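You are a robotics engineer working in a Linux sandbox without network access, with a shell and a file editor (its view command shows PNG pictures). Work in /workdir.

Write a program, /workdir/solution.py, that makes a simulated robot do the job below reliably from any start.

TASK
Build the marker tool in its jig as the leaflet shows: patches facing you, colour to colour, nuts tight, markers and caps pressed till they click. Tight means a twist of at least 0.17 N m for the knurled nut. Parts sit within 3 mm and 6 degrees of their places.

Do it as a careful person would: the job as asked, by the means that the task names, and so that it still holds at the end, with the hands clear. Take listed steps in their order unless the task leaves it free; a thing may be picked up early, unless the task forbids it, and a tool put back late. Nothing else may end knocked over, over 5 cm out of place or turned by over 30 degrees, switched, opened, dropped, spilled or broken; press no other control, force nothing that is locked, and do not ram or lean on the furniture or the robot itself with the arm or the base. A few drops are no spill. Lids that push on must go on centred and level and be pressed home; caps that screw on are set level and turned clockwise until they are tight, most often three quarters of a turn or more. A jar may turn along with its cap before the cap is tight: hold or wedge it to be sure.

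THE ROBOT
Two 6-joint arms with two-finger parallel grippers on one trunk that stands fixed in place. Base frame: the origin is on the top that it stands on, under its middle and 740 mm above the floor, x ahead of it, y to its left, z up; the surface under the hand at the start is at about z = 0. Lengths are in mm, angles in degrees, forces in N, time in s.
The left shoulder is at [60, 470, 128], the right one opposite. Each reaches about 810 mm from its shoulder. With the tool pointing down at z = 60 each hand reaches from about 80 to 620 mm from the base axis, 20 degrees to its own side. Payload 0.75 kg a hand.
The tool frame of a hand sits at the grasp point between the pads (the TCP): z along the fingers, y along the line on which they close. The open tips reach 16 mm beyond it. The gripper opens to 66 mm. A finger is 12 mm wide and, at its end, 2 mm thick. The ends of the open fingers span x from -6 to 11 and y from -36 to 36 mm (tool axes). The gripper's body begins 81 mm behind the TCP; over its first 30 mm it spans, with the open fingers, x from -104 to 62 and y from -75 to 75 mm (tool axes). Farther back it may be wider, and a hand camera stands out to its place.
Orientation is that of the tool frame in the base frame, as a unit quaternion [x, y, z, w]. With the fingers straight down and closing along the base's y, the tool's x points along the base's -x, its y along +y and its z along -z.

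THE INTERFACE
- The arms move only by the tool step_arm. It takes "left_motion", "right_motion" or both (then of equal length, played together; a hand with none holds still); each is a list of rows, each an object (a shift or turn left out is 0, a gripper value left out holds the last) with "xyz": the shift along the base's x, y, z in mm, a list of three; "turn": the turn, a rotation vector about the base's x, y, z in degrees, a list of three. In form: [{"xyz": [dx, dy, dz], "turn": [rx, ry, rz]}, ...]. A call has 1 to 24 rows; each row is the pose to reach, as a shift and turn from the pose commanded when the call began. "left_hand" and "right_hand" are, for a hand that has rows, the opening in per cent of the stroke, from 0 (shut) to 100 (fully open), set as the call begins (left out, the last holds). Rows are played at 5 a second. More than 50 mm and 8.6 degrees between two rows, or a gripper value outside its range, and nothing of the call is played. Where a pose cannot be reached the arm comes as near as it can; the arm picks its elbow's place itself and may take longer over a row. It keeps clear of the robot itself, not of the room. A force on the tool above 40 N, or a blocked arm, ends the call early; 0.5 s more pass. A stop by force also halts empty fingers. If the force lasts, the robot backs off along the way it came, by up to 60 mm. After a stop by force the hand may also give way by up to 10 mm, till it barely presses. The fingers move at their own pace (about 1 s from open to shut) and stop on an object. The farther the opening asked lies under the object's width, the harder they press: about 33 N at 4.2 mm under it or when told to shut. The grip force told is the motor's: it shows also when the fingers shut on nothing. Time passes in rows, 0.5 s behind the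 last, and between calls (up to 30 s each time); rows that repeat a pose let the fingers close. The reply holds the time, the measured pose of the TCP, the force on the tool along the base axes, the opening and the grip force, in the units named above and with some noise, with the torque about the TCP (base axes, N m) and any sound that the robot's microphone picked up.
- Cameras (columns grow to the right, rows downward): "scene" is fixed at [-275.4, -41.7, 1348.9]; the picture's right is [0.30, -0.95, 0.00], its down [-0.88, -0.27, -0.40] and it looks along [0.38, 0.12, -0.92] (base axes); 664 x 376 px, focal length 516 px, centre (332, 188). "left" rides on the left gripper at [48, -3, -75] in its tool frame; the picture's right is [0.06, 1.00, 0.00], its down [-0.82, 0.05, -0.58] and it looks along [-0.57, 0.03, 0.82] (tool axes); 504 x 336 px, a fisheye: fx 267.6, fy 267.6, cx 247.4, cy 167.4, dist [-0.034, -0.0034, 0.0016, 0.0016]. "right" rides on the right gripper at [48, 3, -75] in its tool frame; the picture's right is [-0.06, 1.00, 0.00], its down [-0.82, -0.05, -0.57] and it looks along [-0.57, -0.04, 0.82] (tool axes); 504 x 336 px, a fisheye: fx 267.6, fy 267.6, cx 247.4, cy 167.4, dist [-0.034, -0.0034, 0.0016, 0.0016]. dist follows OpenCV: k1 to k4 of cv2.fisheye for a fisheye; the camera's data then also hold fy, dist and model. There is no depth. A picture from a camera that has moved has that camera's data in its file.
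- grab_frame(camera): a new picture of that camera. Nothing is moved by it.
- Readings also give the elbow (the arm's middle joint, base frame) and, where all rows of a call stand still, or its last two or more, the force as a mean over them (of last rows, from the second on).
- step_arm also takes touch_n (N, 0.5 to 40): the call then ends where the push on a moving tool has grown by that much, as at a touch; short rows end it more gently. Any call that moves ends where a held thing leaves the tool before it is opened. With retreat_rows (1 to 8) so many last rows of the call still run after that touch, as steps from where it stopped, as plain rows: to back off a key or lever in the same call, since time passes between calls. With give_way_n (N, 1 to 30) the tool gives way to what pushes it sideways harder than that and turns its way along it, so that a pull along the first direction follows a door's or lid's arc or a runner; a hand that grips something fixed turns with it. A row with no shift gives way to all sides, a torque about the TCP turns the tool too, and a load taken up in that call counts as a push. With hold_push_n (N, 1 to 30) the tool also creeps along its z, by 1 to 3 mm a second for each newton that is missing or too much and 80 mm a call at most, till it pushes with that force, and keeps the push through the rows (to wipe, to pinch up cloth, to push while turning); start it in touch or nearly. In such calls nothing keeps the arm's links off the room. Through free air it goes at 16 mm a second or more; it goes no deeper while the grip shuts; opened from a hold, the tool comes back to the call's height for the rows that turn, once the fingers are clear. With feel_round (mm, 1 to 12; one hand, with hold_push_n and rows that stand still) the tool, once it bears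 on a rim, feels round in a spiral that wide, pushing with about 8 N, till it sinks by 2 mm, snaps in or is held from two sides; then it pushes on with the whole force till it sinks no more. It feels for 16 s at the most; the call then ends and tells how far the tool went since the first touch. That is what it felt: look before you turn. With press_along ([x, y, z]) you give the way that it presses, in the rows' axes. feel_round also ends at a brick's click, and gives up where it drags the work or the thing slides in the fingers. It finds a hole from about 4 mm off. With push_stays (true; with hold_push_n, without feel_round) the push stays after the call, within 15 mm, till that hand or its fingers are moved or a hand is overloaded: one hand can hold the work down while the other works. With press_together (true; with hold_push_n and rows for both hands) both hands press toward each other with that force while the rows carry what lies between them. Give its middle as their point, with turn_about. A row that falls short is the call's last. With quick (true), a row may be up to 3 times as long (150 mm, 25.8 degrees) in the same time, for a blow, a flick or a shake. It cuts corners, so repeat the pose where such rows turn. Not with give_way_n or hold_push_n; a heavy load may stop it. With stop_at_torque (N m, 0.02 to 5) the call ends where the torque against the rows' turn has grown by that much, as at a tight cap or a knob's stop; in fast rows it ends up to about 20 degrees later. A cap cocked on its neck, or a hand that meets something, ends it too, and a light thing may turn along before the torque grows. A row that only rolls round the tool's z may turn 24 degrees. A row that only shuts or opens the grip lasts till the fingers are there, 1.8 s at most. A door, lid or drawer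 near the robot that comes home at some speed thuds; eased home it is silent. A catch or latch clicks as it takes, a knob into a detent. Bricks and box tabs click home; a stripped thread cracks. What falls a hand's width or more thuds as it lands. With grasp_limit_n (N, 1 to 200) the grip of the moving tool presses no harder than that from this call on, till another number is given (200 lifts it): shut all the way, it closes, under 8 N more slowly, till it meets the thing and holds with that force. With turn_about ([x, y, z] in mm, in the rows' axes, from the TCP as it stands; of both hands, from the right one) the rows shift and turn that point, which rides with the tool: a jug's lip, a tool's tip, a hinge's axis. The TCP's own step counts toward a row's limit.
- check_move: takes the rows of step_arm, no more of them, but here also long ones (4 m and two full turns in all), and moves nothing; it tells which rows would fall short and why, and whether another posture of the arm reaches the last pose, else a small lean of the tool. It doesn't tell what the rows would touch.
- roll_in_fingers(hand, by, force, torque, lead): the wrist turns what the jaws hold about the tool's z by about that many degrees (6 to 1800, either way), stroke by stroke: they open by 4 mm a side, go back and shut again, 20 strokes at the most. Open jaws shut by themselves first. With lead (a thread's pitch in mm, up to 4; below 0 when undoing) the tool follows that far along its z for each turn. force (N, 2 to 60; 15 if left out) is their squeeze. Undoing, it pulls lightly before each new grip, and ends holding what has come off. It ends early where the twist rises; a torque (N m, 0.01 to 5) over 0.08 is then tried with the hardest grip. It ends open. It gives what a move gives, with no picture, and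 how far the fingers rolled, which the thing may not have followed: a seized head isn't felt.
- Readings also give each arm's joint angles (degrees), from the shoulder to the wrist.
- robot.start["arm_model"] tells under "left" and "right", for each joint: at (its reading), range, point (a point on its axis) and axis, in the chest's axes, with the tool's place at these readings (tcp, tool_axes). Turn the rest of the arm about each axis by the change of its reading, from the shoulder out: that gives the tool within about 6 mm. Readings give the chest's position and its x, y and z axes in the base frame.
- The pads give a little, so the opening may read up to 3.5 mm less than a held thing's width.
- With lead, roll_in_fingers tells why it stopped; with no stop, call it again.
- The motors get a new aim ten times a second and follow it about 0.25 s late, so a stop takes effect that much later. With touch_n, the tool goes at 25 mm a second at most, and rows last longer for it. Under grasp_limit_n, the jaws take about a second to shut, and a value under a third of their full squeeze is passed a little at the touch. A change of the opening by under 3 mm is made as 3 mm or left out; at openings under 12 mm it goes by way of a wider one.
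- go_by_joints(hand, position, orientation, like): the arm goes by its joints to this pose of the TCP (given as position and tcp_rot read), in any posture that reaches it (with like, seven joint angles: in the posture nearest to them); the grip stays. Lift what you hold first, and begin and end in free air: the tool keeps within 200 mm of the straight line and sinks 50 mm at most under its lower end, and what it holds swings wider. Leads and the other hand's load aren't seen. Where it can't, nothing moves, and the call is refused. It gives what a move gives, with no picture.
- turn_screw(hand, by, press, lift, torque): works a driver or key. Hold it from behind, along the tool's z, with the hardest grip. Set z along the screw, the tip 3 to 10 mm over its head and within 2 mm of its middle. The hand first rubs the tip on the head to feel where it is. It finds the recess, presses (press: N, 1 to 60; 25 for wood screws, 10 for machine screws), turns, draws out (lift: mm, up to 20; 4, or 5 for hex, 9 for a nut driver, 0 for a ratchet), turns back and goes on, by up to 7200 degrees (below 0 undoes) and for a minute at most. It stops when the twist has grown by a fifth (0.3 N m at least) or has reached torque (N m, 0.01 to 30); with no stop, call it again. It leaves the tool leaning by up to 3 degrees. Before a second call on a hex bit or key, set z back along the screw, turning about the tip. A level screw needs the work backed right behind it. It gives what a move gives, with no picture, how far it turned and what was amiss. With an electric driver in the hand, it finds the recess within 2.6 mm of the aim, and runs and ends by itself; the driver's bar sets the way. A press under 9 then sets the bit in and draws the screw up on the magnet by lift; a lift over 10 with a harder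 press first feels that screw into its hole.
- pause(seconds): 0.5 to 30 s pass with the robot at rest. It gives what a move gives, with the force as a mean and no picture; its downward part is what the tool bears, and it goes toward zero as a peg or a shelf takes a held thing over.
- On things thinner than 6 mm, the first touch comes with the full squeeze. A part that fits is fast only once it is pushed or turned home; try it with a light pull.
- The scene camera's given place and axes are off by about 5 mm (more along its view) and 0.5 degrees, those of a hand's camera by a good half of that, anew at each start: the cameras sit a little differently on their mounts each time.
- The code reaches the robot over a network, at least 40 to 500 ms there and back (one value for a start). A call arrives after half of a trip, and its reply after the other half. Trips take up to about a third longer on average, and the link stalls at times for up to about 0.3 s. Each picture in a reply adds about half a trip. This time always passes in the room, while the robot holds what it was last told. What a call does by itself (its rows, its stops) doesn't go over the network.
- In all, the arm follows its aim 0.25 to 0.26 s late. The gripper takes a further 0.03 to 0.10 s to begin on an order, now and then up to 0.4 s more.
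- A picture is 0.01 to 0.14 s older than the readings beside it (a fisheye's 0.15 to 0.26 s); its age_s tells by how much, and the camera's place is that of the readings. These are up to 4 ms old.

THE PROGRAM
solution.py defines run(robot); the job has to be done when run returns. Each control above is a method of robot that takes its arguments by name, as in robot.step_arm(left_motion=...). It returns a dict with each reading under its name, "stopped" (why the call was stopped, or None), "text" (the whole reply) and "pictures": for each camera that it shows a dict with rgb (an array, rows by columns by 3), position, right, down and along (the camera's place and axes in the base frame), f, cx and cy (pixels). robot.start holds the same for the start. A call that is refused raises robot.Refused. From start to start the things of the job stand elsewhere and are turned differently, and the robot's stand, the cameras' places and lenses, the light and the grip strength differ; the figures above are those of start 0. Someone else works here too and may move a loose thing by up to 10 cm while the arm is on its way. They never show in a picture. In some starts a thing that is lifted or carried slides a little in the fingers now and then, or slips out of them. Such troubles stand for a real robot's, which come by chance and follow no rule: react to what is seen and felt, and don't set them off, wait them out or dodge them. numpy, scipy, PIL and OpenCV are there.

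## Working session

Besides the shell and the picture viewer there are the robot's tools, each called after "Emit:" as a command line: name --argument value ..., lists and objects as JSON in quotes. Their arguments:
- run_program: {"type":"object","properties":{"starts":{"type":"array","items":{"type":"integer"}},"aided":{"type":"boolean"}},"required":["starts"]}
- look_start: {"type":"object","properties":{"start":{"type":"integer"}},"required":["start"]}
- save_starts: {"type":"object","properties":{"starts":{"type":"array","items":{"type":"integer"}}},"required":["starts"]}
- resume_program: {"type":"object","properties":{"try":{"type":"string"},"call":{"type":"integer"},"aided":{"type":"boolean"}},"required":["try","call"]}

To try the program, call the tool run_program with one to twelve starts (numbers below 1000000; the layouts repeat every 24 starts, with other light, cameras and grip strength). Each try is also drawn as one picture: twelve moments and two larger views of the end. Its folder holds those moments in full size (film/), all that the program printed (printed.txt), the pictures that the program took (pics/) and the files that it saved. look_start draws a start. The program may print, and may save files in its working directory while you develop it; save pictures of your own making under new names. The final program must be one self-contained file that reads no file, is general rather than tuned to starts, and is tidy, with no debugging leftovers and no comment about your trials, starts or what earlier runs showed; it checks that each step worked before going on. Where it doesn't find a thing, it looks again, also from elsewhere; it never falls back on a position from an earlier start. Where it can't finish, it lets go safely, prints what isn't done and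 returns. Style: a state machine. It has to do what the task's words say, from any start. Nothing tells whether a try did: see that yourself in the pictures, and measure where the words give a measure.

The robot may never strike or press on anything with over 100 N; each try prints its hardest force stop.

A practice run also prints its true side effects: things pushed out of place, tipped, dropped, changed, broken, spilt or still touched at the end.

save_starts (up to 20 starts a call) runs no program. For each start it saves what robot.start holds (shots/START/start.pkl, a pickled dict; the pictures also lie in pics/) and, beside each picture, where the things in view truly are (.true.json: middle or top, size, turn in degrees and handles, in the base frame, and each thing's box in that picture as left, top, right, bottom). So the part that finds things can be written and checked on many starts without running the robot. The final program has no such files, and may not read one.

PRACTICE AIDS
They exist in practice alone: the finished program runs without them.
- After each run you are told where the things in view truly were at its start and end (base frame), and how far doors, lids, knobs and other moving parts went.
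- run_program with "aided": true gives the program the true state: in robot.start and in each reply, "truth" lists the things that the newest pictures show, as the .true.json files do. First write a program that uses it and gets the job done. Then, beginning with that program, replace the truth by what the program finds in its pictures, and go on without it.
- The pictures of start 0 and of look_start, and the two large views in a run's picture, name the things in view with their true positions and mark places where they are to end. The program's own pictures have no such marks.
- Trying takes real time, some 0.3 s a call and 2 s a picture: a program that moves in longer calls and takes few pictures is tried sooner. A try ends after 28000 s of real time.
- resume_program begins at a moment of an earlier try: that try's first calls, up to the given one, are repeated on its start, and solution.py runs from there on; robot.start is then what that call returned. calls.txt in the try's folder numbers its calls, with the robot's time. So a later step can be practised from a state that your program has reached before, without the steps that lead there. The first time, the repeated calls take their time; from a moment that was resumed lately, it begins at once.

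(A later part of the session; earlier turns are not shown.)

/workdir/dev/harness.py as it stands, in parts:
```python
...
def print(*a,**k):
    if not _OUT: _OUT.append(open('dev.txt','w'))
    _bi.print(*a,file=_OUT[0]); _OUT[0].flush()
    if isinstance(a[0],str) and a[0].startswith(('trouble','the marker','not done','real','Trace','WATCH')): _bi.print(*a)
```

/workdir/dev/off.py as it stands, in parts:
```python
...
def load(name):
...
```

Emit:
run_program --starts '[361,363,364,367,369,371,374,377,380,382]'

```text
start 361: the program ran to its end; ended at 1672 s after 849 calls; force stops 0; side effects: none; picture: runs/073_start361/film.png
truly, at the start (base frame, mm): tool housing middle [350.0, 177.0, 49.0], turned 102.0 degrees; retaining plate middle [346.0, 405.0, 21.0], turned -90.0 degrees; coil spring middle [199.0, 491.0, 15.0], turned 166.0 degrees; orange plunger middle [416.0, 440.0, 25.0], turned -72.0 degrees; coil spring middle [417.0, 301.0, 15.0], turned 154.0 degrees; purple plunger middle [486.0, 471.0, 25.0], turned 17.0 degrees; coil spring middle [488.0, 198.0, 15.0], turned 161.0 degrees; teal plunger middle [427.0, 366.0, 25.0], turned -158.0 degrees; orange marker middle [341.0, -85.0, 69.0], turned 103.0 degrees; orange marker cap middle [131.0, -10.0, 8.0], turned 113.0 degrees; purple marker middle [353.0, -135.0, 69.0], turned 103.0 degrees; purple marker cap middle [358.0, 53.0, 8.0], turned 179.0 degrees; teal marker middle [329.0, -34.0, 69.0], turned 103.0 degrees; teal marker cap middle [277.0, 179.0, 18.0], turned -86.0 degrees; knurled nut middle [439.0, -31.0, 8.0], turned 172.0 degrees; knurled nut middle [489.0, -46.0, 8.0], turned -167.0 degrees
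truly, at the end (base frame, mm): tool housing middle [270.0, 165.0, 59.0], turned -90.0 degrees; retaining plate middle [270.0, 165.0, 95.0], turned -90.0 degrees; orange plunger middle [270.0, 194.0, 81.0], turned -158.0 degrees; purple plunger middle [270.0, 164.0, 81.0], turned -68.0 degrees; teal plunger middle [270.0, 135.0, 81.0], turned 162.0 degrees; orange marker middle [270.0, 194.0, 127.0], turned 75.0 degrees; orange marker cap middle [270.0, 194.0, 175.0], turned 106.0 degrees; purple marker middle [270.0, 164.0, 127.0], turned 0.0 degrees; purple marker cap middle [270.0, 164.0, 175.0], turned -179.0 degrees; teal marker middle [270.0, 135.0, 127.0], turned 105.0 degrees; teal marker cap middle [270.0, 135.0, 175.0], turned -120.0 degrees; knurled nut middle [270.0, 231.0, 108.0], turned 149.0 degrees; knurled nut middle [270.0, 99.0, 108.0], turned -91.0 degrees; contour slice middle [325.0, -360.0, 31.0], turned -91.0 degrees; peg board middle [315.0, 405.0, 10.0], turned -90.0 degrees; contour slice middle [435.0, -360.0, 43.0], turned -89.0 degrees
trouble: the spring does not go in
trouble: the spring does not go in
trouble: the nut does not go onto its stud
trouble: the nut does not go onto its stud
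trouble: the purple marker does not go in
trouble: the purple marker does not go in
the marker tool is built

start 363: the program ran to its end; ended at 1500 s after 879 calls; force stops 0; side effects: none; picture: runs/073_start363/film.png
truly, at the start (base frame, mm): tool housing middle [405.0, 240.0, 49.0], turned 66.0 degrees; retaining plate middle [346.0, 455.0, 21.0], turned -90.0 degrees; coil spring middle [108.0, 318.0, 15.0], turned -109.0 degrees; orange plunger middle [439.0, 446.0, 25.0], turned 24.0 degrees; coil spring middle [205.0, 583.0, 15.0], turned 71.0 degrees; purple plunger middle [410.0, 391.0, 25.0], turned 24.0 degrees; coil spring middle [216.0, 464.0, 15.0], turned -175.0 degrees; teal plunger middle [528.0, 526.0, 25.0], turned -178.0 degrees; orange marker middle [346.0, -59.0, 69.0], turned 88.0 degrees; orange marker cap middle [272.0, 186.0, 18.0], turned -166.0 degrees; purple marker middle [345.0, -111.0, 69.0], turned 88.0 degrees; purple marker cap middle [377.0, 111.0, 8.0], turned -145.0 degrees; teal marker middle [348.0, -8.0, 69.0], turned 88.0 degrees; teal marker cap middle [164.0, 208.0, 8.0], turned 63.0 degrees; knurled nut middle [182.0, 82.0, 8.0], turned 176.0 degrees; knurled nut middle [414.0, 3.0, 8.0], turned 62.0 degrees
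truly, at the end (base frame, mm): tool housing middle [270.0, 215.0, 59.0], turned -90.0 degrees; retaining plate middle [270.0, 214.0, 95.0], turned -90.0 degrees; orange plunger middle [270.0, 245.0, 81.0], turned -66.0 degrees; purple plunger middle [270.0, 214.0, 81.0], turned -103.0 degrees; teal plunger middle [270.0, 184.0, 81.0], turned 100.0 degrees; orange marker middle [270.0, 245.0, 127.0], turned 75.0 degrees; orange marker cap middle [270.0, 245.0, 175.0], turned -15.0 degrees; purple marker middle [270.0, 214.0, 127.0], turned 46.0 degrees; purple marker cap middle [270.0, 214.0, 175.0], turned 82.0 degrees; teal marker middle [270.0, 184.0, 127.0], turned 105.0 degrees; teal marker cap middle [270.0, 184.0, 175.0], turned -131.0 degrees; knurled nut middle [270.0, 281.0, 108.0], turned 175.0 degrees; knurled nut middle [270.0, 149.0, 108.0], turned -89.0 degrees; peg board middle [315.0, 455.0, 10.0], turned -90.0 degrees; clamp bar middle [368.0, -541.0, 8.0], turned -91.0 degrees; contour slice middle [325.0, -310.0, 31.0], turned -91.0 degrees
trouble: the spring does not go in
trouble: the orange plunger does not go in
trouble: the left arm was stopped: stopped in row 6 (left hand): the held thing left the tool; the commanded pose is now the measured one
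trouble: the purple marker does not go in
trouble: the orange marker does not go in
trouble: the orange cap is not where it was thought to be
the marker tool is built

start 364: the program ran to its end; ended at 1323 s after 779 calls; force stops 0; side effects: none; picture: runs/073_start364/film.png
truly, at the start (base frame, mm): tool housing middle [109.0, 228.0, 49.0], turned 86.0 degrees; retaining plate middle [305.0, 416.0, 21.0], turned -101.0 degrees; coil spring middle [396.0, 266.0, 15.0], turned 88.0 degrees; orange plunger middle [178.0, 40.0, 25.0], turned 145.0 degrees; coil spring middle [258.0, 173.0, 25.0], turned -133.0 degrees; purple plunger middle [347.0, 94.0, 25.0], turned 100.0 degrees; coil spring middle [40.0, 265.0, 15.0], turned 154.0 degrees; teal plunger middle [398.0, 179.0, 25.0], turned -136.0 degrees; orange marker middle [253.0, -139.0, 69.0], turned 85.0 degrees; orange marker cap middle [369.0, -83.0, 8.0], turned 59.0 degrees; purple marker middle [249.0, -191.0, 69.0], turned 85.0 degrees; purple marker cap middle [301.0, -153.0, 8.0], turned -28.0 degrees; teal marker middle [258.0, -88.0, 69.0], turned 85.0 degrees; teal marker cap middle [506.0, -104.0, 8.0], turned -175.0 degrees; knurled nut middle [293.0, 257.0, 8.0], turned 59.0 degrees; knurled nut middle [108.0, 17.0, 8.0], turned 75.0 degrees
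truly, at the end (base frame, mm): tool housing middle [220.0, 164.0, 59.0], turned -90.0 degrees; retaining plate middle [219.0, 164.0, 95.0], turned 90.0 degrees; orange plunger middle [220.0, 195.0, 81.0], turned 149.0 degrees; purple plunger middle [220.0, 165.0, 81.0], turned 44.0 degrees; teal plunger middle [220.0, 134.0, 81.0], turned 166.0 degrees; orange marker middle [220.0, 195.0, 127.0], turned 32.0 degrees; orange marker cap middle [220.0, 195.0, 175.0], turned 61.0 degrees; purple marker middle [220.0, 165.0, 127.0], turned -15.0 degrees; purple marker cap middle [220.0, 165.0, 175.0], turned 119.0 degrees; teal marker middle [220.0, 134.0, 127.0], turned 91.0 degrees; teal marker cap middle [220.0, 134.0, 175.0], turned -121.0 degrees; knurled nut middle [220.0, 231.0, 108.0], turned -41.0 degrees; knurled nut middle [220.0, 99.0, 108.0], turned -2.0 degrees; contour slice middle [275.0, -360.0, 31.0], turned -91.0 degrees; peg board middle [275.0, 422.0, 10.0], turned -101.0 degrees; contour slice middle [385.0, -360.0, 43.0], turned -89.0 degrees
trouble: the spring does not go in
trouble: the teal cap is not where it was thought to be
the marker tool is built

start 367: the program ran to its end; ended at 1518 s after 718 calls; force stops 0; side effects: none; picture: runs/073_start367/film.png
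truly, at the start (base frame, mm): tool housing middle [402.0, 156.0, 49.0], turned -86.0 degrees; retaining plate middle [274.0, 467.0, 21.0], turned -123.0 degrees; coil spring middle [167.0, 177.0, 15.0], turned -55.0 degrees; orange plunger middle [360.0, 338.0, 25.0], turned 92.0 degrees; coil spring middle [393.0, 267.0, 15.0], turned 94.0 degrees; purple plunger middle [414.0, 421.0, 25.0], turned 173.0 degrees; coil spring middle [462.0, 285.0, 15.0], turned -128.0 degrees; teal plunger middle [383.0, 487.0, 25.0], turned 123.0 degrees; orange marker middle [404.0, -52.0, 69.0], turned 77.0 degrees; orange marker cap middle [123.0, 119.0, 8.0], turned -172.0 degrees; purple marker middle [392.0, -103.0, 69.0], turned 77.0 degrees; purple marker cap middle [196.0, 272.0, 8.0], turned 69.0 degrees; teal marker middle [416.0, -2.0, 69.0], turned 77.0 degrees; teal marker cap middle [305.0, 271.0, 18.0], turned -116.0 degrees; knurled nut middle [156.0, -89.0, 8.0], turned 148.0 degrees; knurled nut middle [496.0, -118.0, 8.0], turned 31.0 degrees
truly, at the end (base frame, mm): tool housing middle [270.0, 215.0, 59.0], turned -90.0 degrees; retaining plate middle [271.0, 215.0, 95.0], turned 90.0 degrees; orange plunger middle [270.0, 245.0, 81.0], turned 3.0 degrees; purple plunger middle [270.0, 215.0, 81.0], turned 78.0 degrees; teal plunger middle [270.0, 185.0, 81.0], turned 63.0 degrees; orange marker middle [270.0, 245.0, 127.0], turned 76.0 degrees; orange marker cap middle [270.0, 245.0, 175.0], turned 46.0 degrees; purple marker middle [270.0, 215.0, 127.0], turned 44.0 degrees; purple marker cap middle [270.0, 215.0, 175.0], turned 36.0 degrees; teal marker middle [270.0, 185.0, 127.0], turned 75.0 degrees; teal marker cap middle [270.0, 185.0, 175.0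], turned -150.0 degrees; knurled nut middle [270.0, 281.0, 108.0], turned 42.0 degrees; knurled nut middle [270.0, 149.0, 108.0], turned 48.0 degrees; peg board middle [248.0, 484.0, 10.0], turned -123.0 degrees; clamp bar middle [368.0, -541.0, 8.0], turned -91.0 degrees; contour slice middle [325.0, -310.0, 31.0], turned -91.0 degrees
trouble: the teal cap is not where it was
trouble: the spring is not where it was thought to be
the marker tool is built

start 369: the program ran to its end; ended at 1441 s after 832 calls; force stops 0; side effects: none; picture: runs/073_start369/film.png
truly, at the start (base frame, mm): tool housing middle [297.0, 197.0, 50.0], turned -170.0 degrees; retaining plate middle [362.0, 357.0, 21.0], turned -85.0 degrees; coil spring middle [471.0, 394.0, 15.0], turned -152.0 degrees; orange plunger middle [373.0, 111.0, 25.0], turned -126.0 degrees; coil spring middle [210.0, 297.0, 10.0], turned 175.0 degrees; purple plunger middle [532.0, 439.0, 25.0], turned 92.0 degrees; coil spring middle [199.0, 17.0, 15.0], turned -132.0 degrees; teal plunger middle [264.0, 535.0, 25.0], turned 165.0 degrees; orange marker middle [364.0, -85.0, 69.0], turned 98.0 degrees; orange marker cap middle [122.0, -114.0, 8.0], turned -155.0 degrees; purple marker middle [371.0, -137.0, 69.0], turned 98.0 degrees; purple marker cap middle [483.0, -212.0, 8.0], turned 40.0 degrees; teal marker middle [357.0, -34.0, 69.0], turned 98.0 degrees; teal marker cap middle [331.0, 51.0, 8.0], turned -81.0 degrees; knurled nut middle [283.0, 119.0, 8.0], turned 53.0 degrees; knurled nut middle [89.0, 56.0, 8.0], turned 158.0 degrees
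truly, at the end (base frame, mm): tool housing middle [220.0, 165.0, 59.0], turned -90.0 degrees; retaining plate middle [220.0, 165.0, 95.0], turned -90.0 degrees; orange plunger middle [219.0, 195.0, 81.0], turned -169.0 degrees; purple plunger middle [220.0, 165.0, 81.0], turned -58.0 degrees; teal plunger middle [220.0, 134.0, 81.0], turned 138.0 degrees; orange marker middle [219.0, 195.0, 127.0], turned 46.0 degrees; orange marker cap middle [219.0, 195.0, 175.0], turned 76.0 degrees; purple marker middle [220.0, 165.0, 127.0], turned 1.0 degrees; purple marker cap middle [220.0, 165.0, 175.0], turned 66.0 degrees; teal marker middle [220.0, 134.0, 127.0], turned 105.0 degrees; teal marker cap middle [220.0, 135.0, 175.0], turned -155.0 degrees; knurled nut middle [220.0, 99.0, 108.0], turned 63.0 degrees; knurled nut middle [220.0, 231.0, 108.0], turned 46.0 degrees; contour slice middle [275.0, -360.0, 31.0], turned -91.0 degrees; contour slice middle [385.0, -360.0, 43.0], turned -89.0 degrees; peg board middle [331.0, 354.0, 10.0], turned -85.0 degrees
trouble: the nut is not where it was
the marker tool is built

start 371: the program ran to its end; ended at 1617 s after 954 calls; force stops 0; side effects: none; picture: runs/073_start371/film.png
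truly, at the start (base frame, mm): tool housing middle [400.0, 175.0, 49.0], turned 168.0 degrees; retaining plate middle [373.0, 479.0, 21.0], turned -81.0 degrees; coil spring middle [455.0, 411.0, 15.0], turned -134.0 degrees; orange plunger middle [444.0, 462.0, 25.0], turned 92.0 degrees; coil spring middle [230.0, 141.0, 25.0], turned 89.0 degrees; purple plunger middle [493.0, 495.0, 25.0], turned -94.0 degrees; coil spring middle [110.0, 353.0, 15.0], turned -20.0 degrees; teal plunger middle [339.0, 325.0, 25.0], turned 165.0 degrees; orange marker middle [405.0, -73.0, 69.0], turned 67.0 degrees; orange marker cap middle [93.0, 223.0, 8.0], turned 144.0 degrees; purple marker middle [385.0, -121.0, 69.0], turned 67.0 degrees; purple marker cap middle [329.0, 88.0, 8.0], turned 8.0 degrees; teal marker middle [425.0, -25.0, 69.0], turned 67.0 degrees; teal marker cap middle [399.0, 88.0, 8.0], turned 34.0 degrees; knurled nut middle [359.0, 252.0, 8.0], turned 161.0 degrees; knurled nut middle [90.0, -55.0, 8.0], turned 104.0 degrees
truly, at the end (base frame, mm): tool housing middle [270.0, 215.0, 59.0], turned -90.0 degrees; retaining plate middle [270.0, 215.0, 95.0], turned -89.0 degrees; orange plunger middle [270.0, 245.0, 81.0], turned 2.0 degrees; purple plunger middle [271.0, 215.0, 81.0], turned 152.0 degrees; teal plunger middle [271.0, 185.0, 81.0], turned 75.0 degrees; orange marker middle [270.0, 245.0, 127.0], turned 61.0 degrees; orange marker cap middle [270.0, 245.0, 175.0], turned 62.0 degrees; purple marker middle [271.0, 215.0, 127.0], turned 46.0 degrees; purple marker cap middle [271.0, 215.0, 175.0], turned 60.0 degrees; teal marker middle [271.0, 185.0, 127.0], turned 60.0 degrees; teal marker cap middle [271.0, 185.0, 175.0], turned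 -134.0 degrees; knurled nut middle [270.0, 149.0, 108.0], turned 17.0 degrees; knurled nut middle [270.0, 281.0, 108.0], turned 5.0 degrees; peg board middle [343.0, 474.0, 10.0], turned -81.0 degrees; clamp bar middle [368.0, -541.0, 8.0], turned -91.0 degrees; contour slice middle [325.0, -310.0, 31.0], turned -91.0 degrees
trouble: the spring is not where it was thought to be
trouble: the spring is not where it was thought to be
trouble: the spring does not go in
trouble: the spring does not go in
trouble: the plate does not go in
trouble: the teal cap does not go in
trouble: the purple cap does not go in
trouble: the purple cap does not go in
trouble: the purple cap does not go in
the marker tool is built

start 374: the program ran to its end; ended at 2187 s after 1220 calls; force stops 0; side effects: none; picture: runs/073_start374/film.png
truly, at the start (base frame, mm): tool housing middle [141.0, 165.0, 49.0], turned -83.0 degrees; retaining plate middle [365.0, 463.0, 21.0], turned -86.0 degrees; coil spring middle [473.0, 418.0, 15.0], turned -120.0 degrees; orange plunger middle [345.0, 146.0, 25.0], turned -173.0 degrees; coil spring middle [121.0, 363.0, 15.0], turned -3.0 degrees; purple plunger middle [336.0, 269.0, 25.0], turned 151.0 degrees; coil spring middle [114.0, 281.0, 15.0], turned 100.0 degrees; teal plunger middle [400.0, 217.0, 25.0], turned 85.0 degrees; orange marker middle [371.0, -74.0, 69.0], turned 101.0 degrees; orange marker cap middle [40.0, 93.0, 8.0], turned 167.0 degrees; purple marker middle [380.0, -125.0, 69.0], turned 101.0 degrees; purple marker cap middle [457.0, 310.0, 8.0], turned -148.0 degrees; teal marker middle [361.0, -23.0, 69.0], turned 101.0 degrees; teal marker cap middle [461.0, -16.0, 8.0], turned 140.0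 degrees; knurled nut middle [577.0, -105.0, 8.0], turned 70.0 degrees; knurled nut middle [332.0, 55.0, 8.0], turned -145.0 degrees
truly, at the end (base frame, mm): tool housing middle [270.0, 215.0, 59.0], turned -90.0 degrees; retaining plate middle [271.0, 214.0, 95.0], turned -90.0 degrees; orange plunger middle [270.0, 244.0, 81.0], turned 71.0 degrees; purple plunger middle [270.0, 214.0, 81.0], turned 62.0 degrees; teal plunger middle [270.0, 184.0, 81.0], turned 25.0 degrees; orange marker middle [270.0, 244.0, 127.0], turned 105.0 degrees; orange marker cap middle [270.0, 244.0, 175.0], turned 134.0 degrees; purple marker middle [270.0, 214.0, 127.0], turned 1.0 degrees; purple marker cap middle [270.0, 214.0, 175.0], turned 74.0 degrees; teal marker middle [270.0, 185.0, 127.0], turned 90.0 degrees; teal marker cap middle [270.0, 185.0, 175.0], turned -139.0 degrees; knurled nut middle [270.0, 149.0, 108.0], turned -45.0 degrees; knurled nut middle [270.0, 281.0, 108.0], turned 134.0 degrees; peg board middle [334.0, 461.0, 10.0], turned -86.0 degrees; clamp bar middle [368.0, -541.0, 8.0], turned -91.0 degrees; contour slice middle [325.0, -310.0, 31.0], turned -91.0 degrees
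trouble: the spring does not go in
trouble: the teal marker does not go in
trouble: the teal marker does not go in
trouble: the teal marker does not go in
trouble: the teal marker does not go in
trouble: the teal marker does not go in
trouble: the teal marker does not go in
trouble: the teal marker does not go in
trouble: the teal marker does not go in
trouble: the teal marker does not go in
trouble: the teal marker does not go in
trouble: the teal marker does not go in
trouble: the teal marker does not go in
trouble: the teal marker does not go in
trouble: the teal marker does not go in
trouble: the teal marker does not go in
trouble: the teal marker does not go in
trouble: the orange marker does not go in
trouble: the orange marker does not go in
trouble: the orange marker does not go in
trouble: the orange marker does not go in
trouble: the orange marker does not go in
trouble: the orange marker does not go in
trouble: the orange marker does not go in
trouble: the purple cap does not go in
trouble: the purple cap does not go in
trouble: the purple cap does not go in
trouble: the orange cap does not go in
trouble: the orange cap does not go in
trouble: the orange cap does not go in
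trouble: the orange cap does not go in
trouble: the orange cap does not go in
the marker tool is built

start 377: the program ran to its end; ended at 2233 s after 1101 calls; force stops 0; side effects: none; picture: runs/073_start377/film.png
truly, at the start (base frame, mm): tool housing middle [441.0, 215.0, 49.0], turned -120.0 degrees; retaining plate middle [373.0, 469.0, 21.0], turned -93.0 degrees; coil spring middle [321.0, 592.0, 10.0], turned 171.0 degrees; orange plunger middle [197.0, 368.0, 25.0], turned 25.0 degrees; coil spring middle [236.0, 223.0, 25.0], turned 85.0 degrees; purple plunger middle [452.0, 434.0, 25.0], turned -41.0 degrees; coil spring middle [173.0, 258.0, 15.0], turned 54.0 degrees; teal plunger middle [328.0, 310.0, 25.0], turned -48.0 degrees; orange marker middle [395.0, -30.0, 69.0], turned 90.0 degrees; orange marker cap middle [113.0, 174.0, 8.0], turned -47.0 degrees; purple marker middle [395.0, -82.0, 69.0], turned 90.0 degrees; purple marker cap middle [394.0, -153.0, 8.0], turned 32.0 degrees; teal marker middle [395.0, 22.0, 69.0], turned 90.0 degrees; teal marker cap middle [363.0, 140.0, 8.0], turned 42.0 degrees; knurled nut middle [213.0, -65.0, 8.0], turned -39.0 degrees; knurled nut middle [260.0, 73.0, 8.0], turned -75.0 degrees
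truly, at the end (base frame, mm): tool housing middle [270.0, 214.0, 59.0], turned -90.0 degrees; retaining plate middle [271.0, 215.0, 95.0], turned 90.0 degrees; orange plunger middle [271.0, 244.0, 81.0], turned -33.0 degrees; purple plunger middle [270.0, 214.0, 81.0], turned -113.0 degrees; teal plunger middle [270.0, 185.0, 81.0], turned -136.0 degrees; orange marker middle [271.0, 244.0, 127.0], turned 78.0 degrees; orange marker cap middle [271.0, 244.0, 175.0], turned 136.0 degrees; purple marker middle [270.0, 214.0, 127.0], turned 45.0 degrees; purple marker cap middle [270.0, 214.0, 175.0], turned 118.0 degrees; teal marker middle [270.0, 185.0, 127.0], turned 90.0 degrees; teal marker cap middle [270.0, 185.0, 175.0], turned 177.0 degrees; knurled nut middle [270.0, 281.0, 108.0], turned -134.0 degrees; knurled nut middle [270.0, 149.0, 108.0], turned 161.0 degrees; peg board middle [342.0, 470.0, 10.0], turned -93.0 degrees; clamp bar middle [368.0, -541.0, 8.0], turned -91.0 degrees; contour slice middle [325.0, -310.0, 31.0], turned -91.0 degrees
trouble: the spring is not where it was
trouble: the left arm was stopped: out of reach
trouble: the left arm was stopped: out of reach
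trouble: the left arm was stopped: out of reach
trouble: the left arm was stopped: out of reach
trouble: the left arm was stopped: out of reach
trouble: the left arm was stopped: out of reach
trouble: the left arm was stopped: out of reach
trouble: the spring does not go in
trouble: the spring does not go in
trouble: the spring does not go in
trouble: the teal marker does not go in
trouble: the teal marker does not go in
trouble: the orange cap does not go in
trouble: the orange cap does not go in
trouble: the orange cap does not go in
trouble: the orange cap does not go in
trouble: the orange cap is not where it was thought to be
the marker tool is built

start 380: the program ran to its end; ended at 1424 s after 758 calls; force stops 0; side effects: none; picture: runs/073_start380/film.png
truly, at the start (base frame, mm): tool housing middle [330.0, 143.0, 49.0], turned -2.0 degrees; retaining plate middle [278.0, 410.0, 21.0], turned -92.0 degrees; coil spring middle [175.0, 538.0, 15.0], turned 35.0 degrees; orange plunger middle [63.0, 311.0, 25.0], turned 77.0 degrees; coil spring middle [235.0, 550.0, 15.0], turned 13.0 degrees; purple plunger middle [406.0, 472.0, 25.0], turned -58.0 degrees; coil spring middle [129.0, 183.0, 15.0], turned -171.0 degrees; teal plunger middle [372.0, 355.0, 25.0], turned -150.0 degrees; orange marker middle [341.0, -78.0, 69.0], turned 90.0 degrees; orange marker cap middle [77.0, -12.0, 8.0], turned -79.0 degrees; purple marker middle [340.0, -130.0, 69.0], turned 90.0 degrees; purple marker cap middle [401.0, 242.0, 8.0], turned -90.0 degrees; teal marker middle [341.0, -26.0, 69.0], turned 90.0 degrees; teal marker cap middle [135.0, 8.0, 8.0], turned 20.0 degrees; knurled nut middle [212.0, -45.0, 8.0], turned 133.0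 degrees; knurled nut middle [402.0, -121.0, 8.0], turned 143.0 degrees
truly, at the end (base frame, mm): tool housing middle [220.0, 164.0, 59.0], turned -90.0 degrees; retaining plate middle [220.0, 165.0, 95.0], turned -90.0 degrees; orange plunger middle [220.0, 195.0, 81.0], turned -107.0 degrees; purple plunger middle [219.0, 165.0, 81.0], turned -147.0 degrees; teal plunger middle [220.0, 134.0, 81.0], turned 147.0 degrees; orange marker middle [220.0, 195.0, 127.0], turned 33.0 degrees; orange marker cap middle [220.0, 195.0, 175.0], turned 76.0 degrees; purple marker middle [220.0, 165.0, 127.0], turned 1.0 degrees; purple marker cap middle [220.0, 165.0, 175.0], turned 14.0 degrees; teal marker middle [220.0, 134.0, 127.0], turned 91.0 degrees; teal marker cap middle [220.0, 134.0, 175.0], turned -1.0 degrees; knurled nut middle [220.0, 99.0, 108.0], turned -178.0 degrees; knurled nut middle [220.0, 231.0, 108.0], turned 107.0 degrees; contour slice middle [275.0, -360.0, 31.0], turned -91.0 degrees; contour slice middle [385.0, -360.0, 43.0], turned -89.0 degrees; peg board middle [247.0, 411.0, 10.0], turned -92.0 degrees
trouble: the left arm was stopped: out of reach
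trouble: the left arm was stopped: out of reach
trouble: the nut is not where it was
the marker tool is built

start 382: the program ran to its end; ended at 1482 s after 789 calls; force stops 0; side effects: none; picture: runs/073_start382/film.png
truly, at the start (base frame, mm): tool housing middle [371.0, 208.0, 49.0], turned -88.0 degrees; retaining plate middle [322.0, 403.0, 21.0], turned -89.0 degrees; coil spring middle [422.0, 334.0, 15.0], turned 19.0 degrees; orange plunger middle [276.0, 225.0, 25.0], turned 26.0 degrees; coil spring middle [195.0, 489.0, 15.0], turned -79.0 degrees; purple plunger middle [456.0, 501.0, 25.0], turned -38.0 degrees; coil spring middle [252.0, 270.0, 25.0], turned 74.0 degrees; teal plunger middle [388.0, 500.0, 25.0], turned 39.0 degrees; orange marker middle [350.0, -77.0, 69.0], turned 94.0 degrees; orange marker cap middle [106.0, 143.0, 8.0], turned -136.0 degrees; purple marker middle [354.0, -129.0, 69.0], turned 94.0 degrees; purple marker cap middle [223.0, -48.0, 8.0], turned -49.0 degrees; teal marker middle [347.0, -25.0, 69.0], turned 94.0 degrees; teal marker cap middle [225.0, 137.0, 18.0], turned -42.0 degrees; knurled nut middle [392.0, 55.0, 8.0], turned -93.0 degrees; knurled nut middle [191.0, -98.0, 8.0], turned 98.0 degrees
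truly, at the end (base frame, mm): tool housing middle [220.0, 165.0, 59.0], turned -90.0 degrees; retaining plate middle [221.0, 165.0, 95.0], turned -90.0 degrees; orange plunger middle [220.0, 195.0, 81.0], turned -60.0 degrees; purple plunger middle [220.0, 165.0, 81.0], turned -45.0 degrees; teal plunger middle [221.0, 135.0, 81.0], turned 11.0 degrees; orange marker middle [220.0, 195.0, 127.0], turned 27.0 degrees; orange marker cap middle [220.0, 195.0, 175.0], turned 77.0 degrees; purple marker middle [220.0, 165.0, 127.0], turned 17.0 degrees; purple marker cap middle [220.0, 165.0, 175.0], turned 62.0 degrees; teal marker middle [221.0, 135.0, 127.0], turned 90.0 degrees; teal marker cap middle [221.0, 135.0, 175.0], turned -165.0 degrees; knurled nut middle [220.0, 99.0, 108.0], turned 143.0 degrees; knurled nut middle [220.0, 231.0, 108.0], turned -55.0 degrees; peg board middle [291.0, 403.0, 10.0], turned -89.0 degrees; contour slice middle [275.0, -360.0, 31.0], turned -91.0 degrees; contour slice middle [385.0, -360.0, 43.0], turned -89.0 degrees
trouble: the spring is not where it was thought to be
the marker tool is built
```

```bash
cd /workdir; cmp solution.py runs/073_start363/solution.py && echo same; grep -c "DEV\|_keep\|truth\|open(" solution.py; python3 - <<'EOF'
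import cv2,glob,numpy as np,json
fs=sorted(glob.glob('/workdir/runs/073_start363/pics/*left.png'),key=lambda f:int(f.split('/')[-1].split('_')[0]))
rows=[(f,json.load(open(f[:-4]+'.json'))) for f in fs]
def searchy(d): return abs(d['along'][2]+0.765)<0.02 and 190<d['position'][2]<215
ks=[i for i in range(len(rows)-2) if all(searchy(rows[i+j][1]) for j in range(2))]
print([rows[k][0].split('/')[-1] for k in ks])
k=ks[0] if ks else 0; ims=[]
for f,d in rows[max(k-4,0):max(k-4,0)+8]:
    i=cv2.imread(f); i=(255*np.clip(i*1.4/255,0,1)**0.75).astype(np.uint8); i=cv2.resize(i,None,fx=.75,fy=.75,interpolation=cv2.INTER_AREA); cv2.putText(i,f.split('/')[-1],(5,15),0,0.5,(0,255,255),1); ims.append(i)
cv2.imwrite('/workdir/v/b.png',np.vstack([np.hstack(ims[k:k+4]) for k in(0,4)]))
EOF
```

```text
same
0
[]
```

View /workdir/v/b.png

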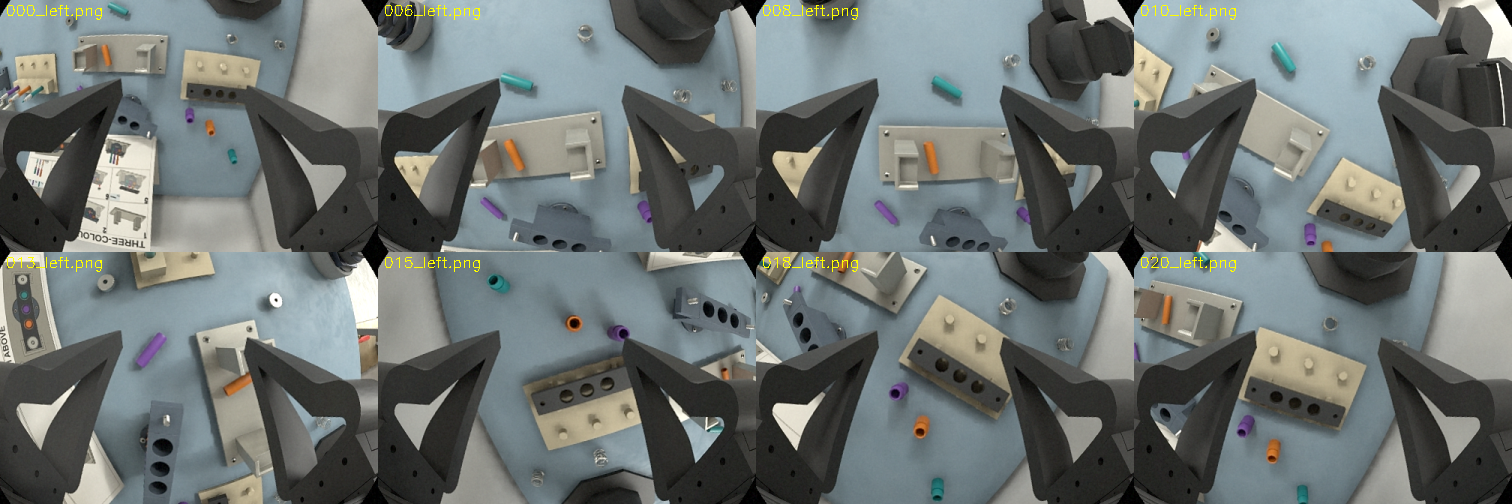

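View /workdir/runs/073_start363/film.png

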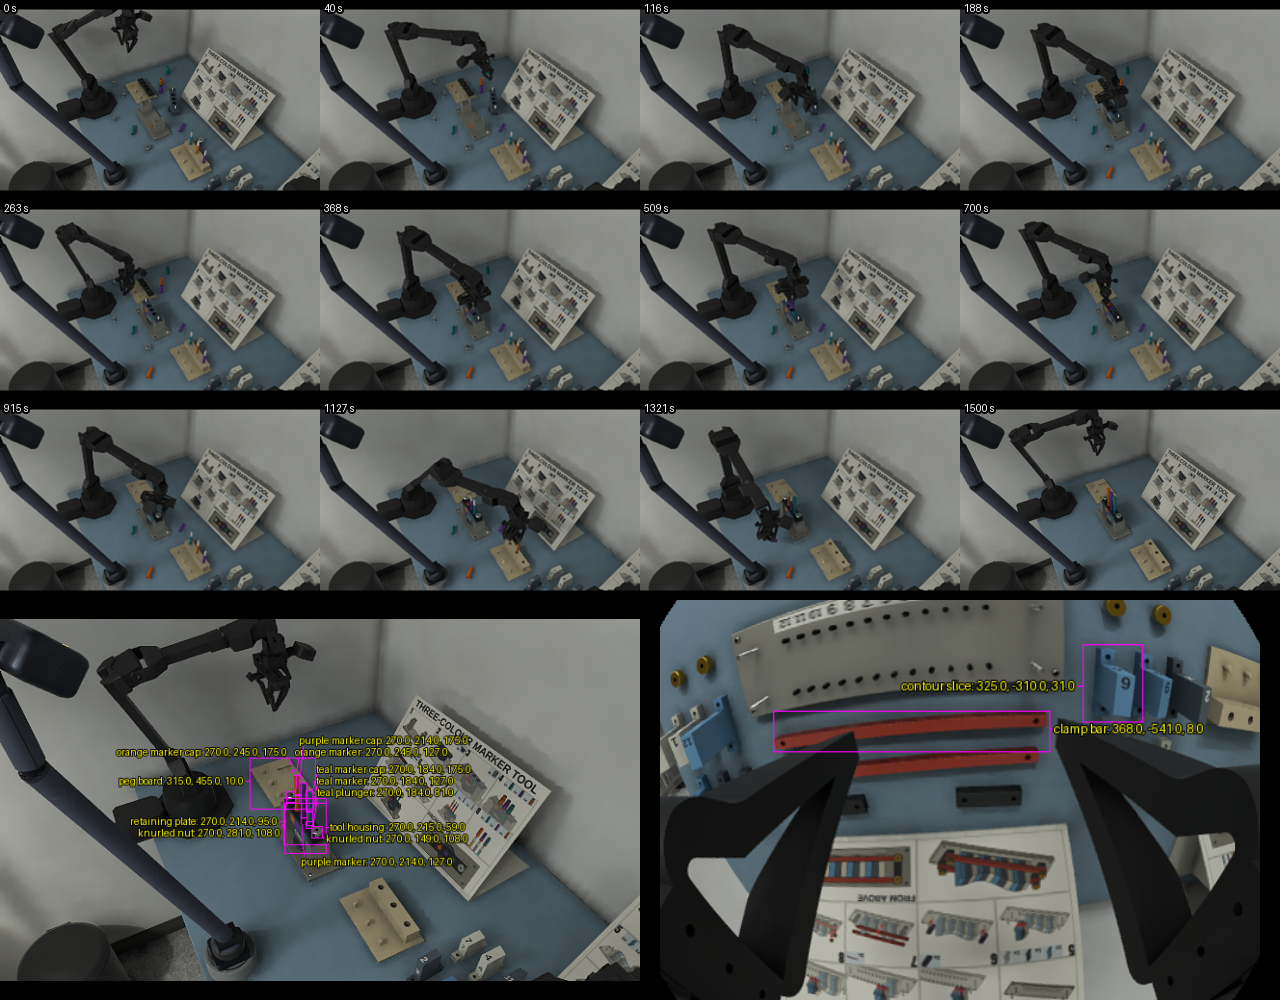

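```bash
cd /workdir && cmp solution.py v/final_073.py && echo identical && python3 -c "import ast;ast.parse(open('solution.py').read());print('parses')"; wc -l solution.py
```

```text
identical
parses
2684 solution.py
```

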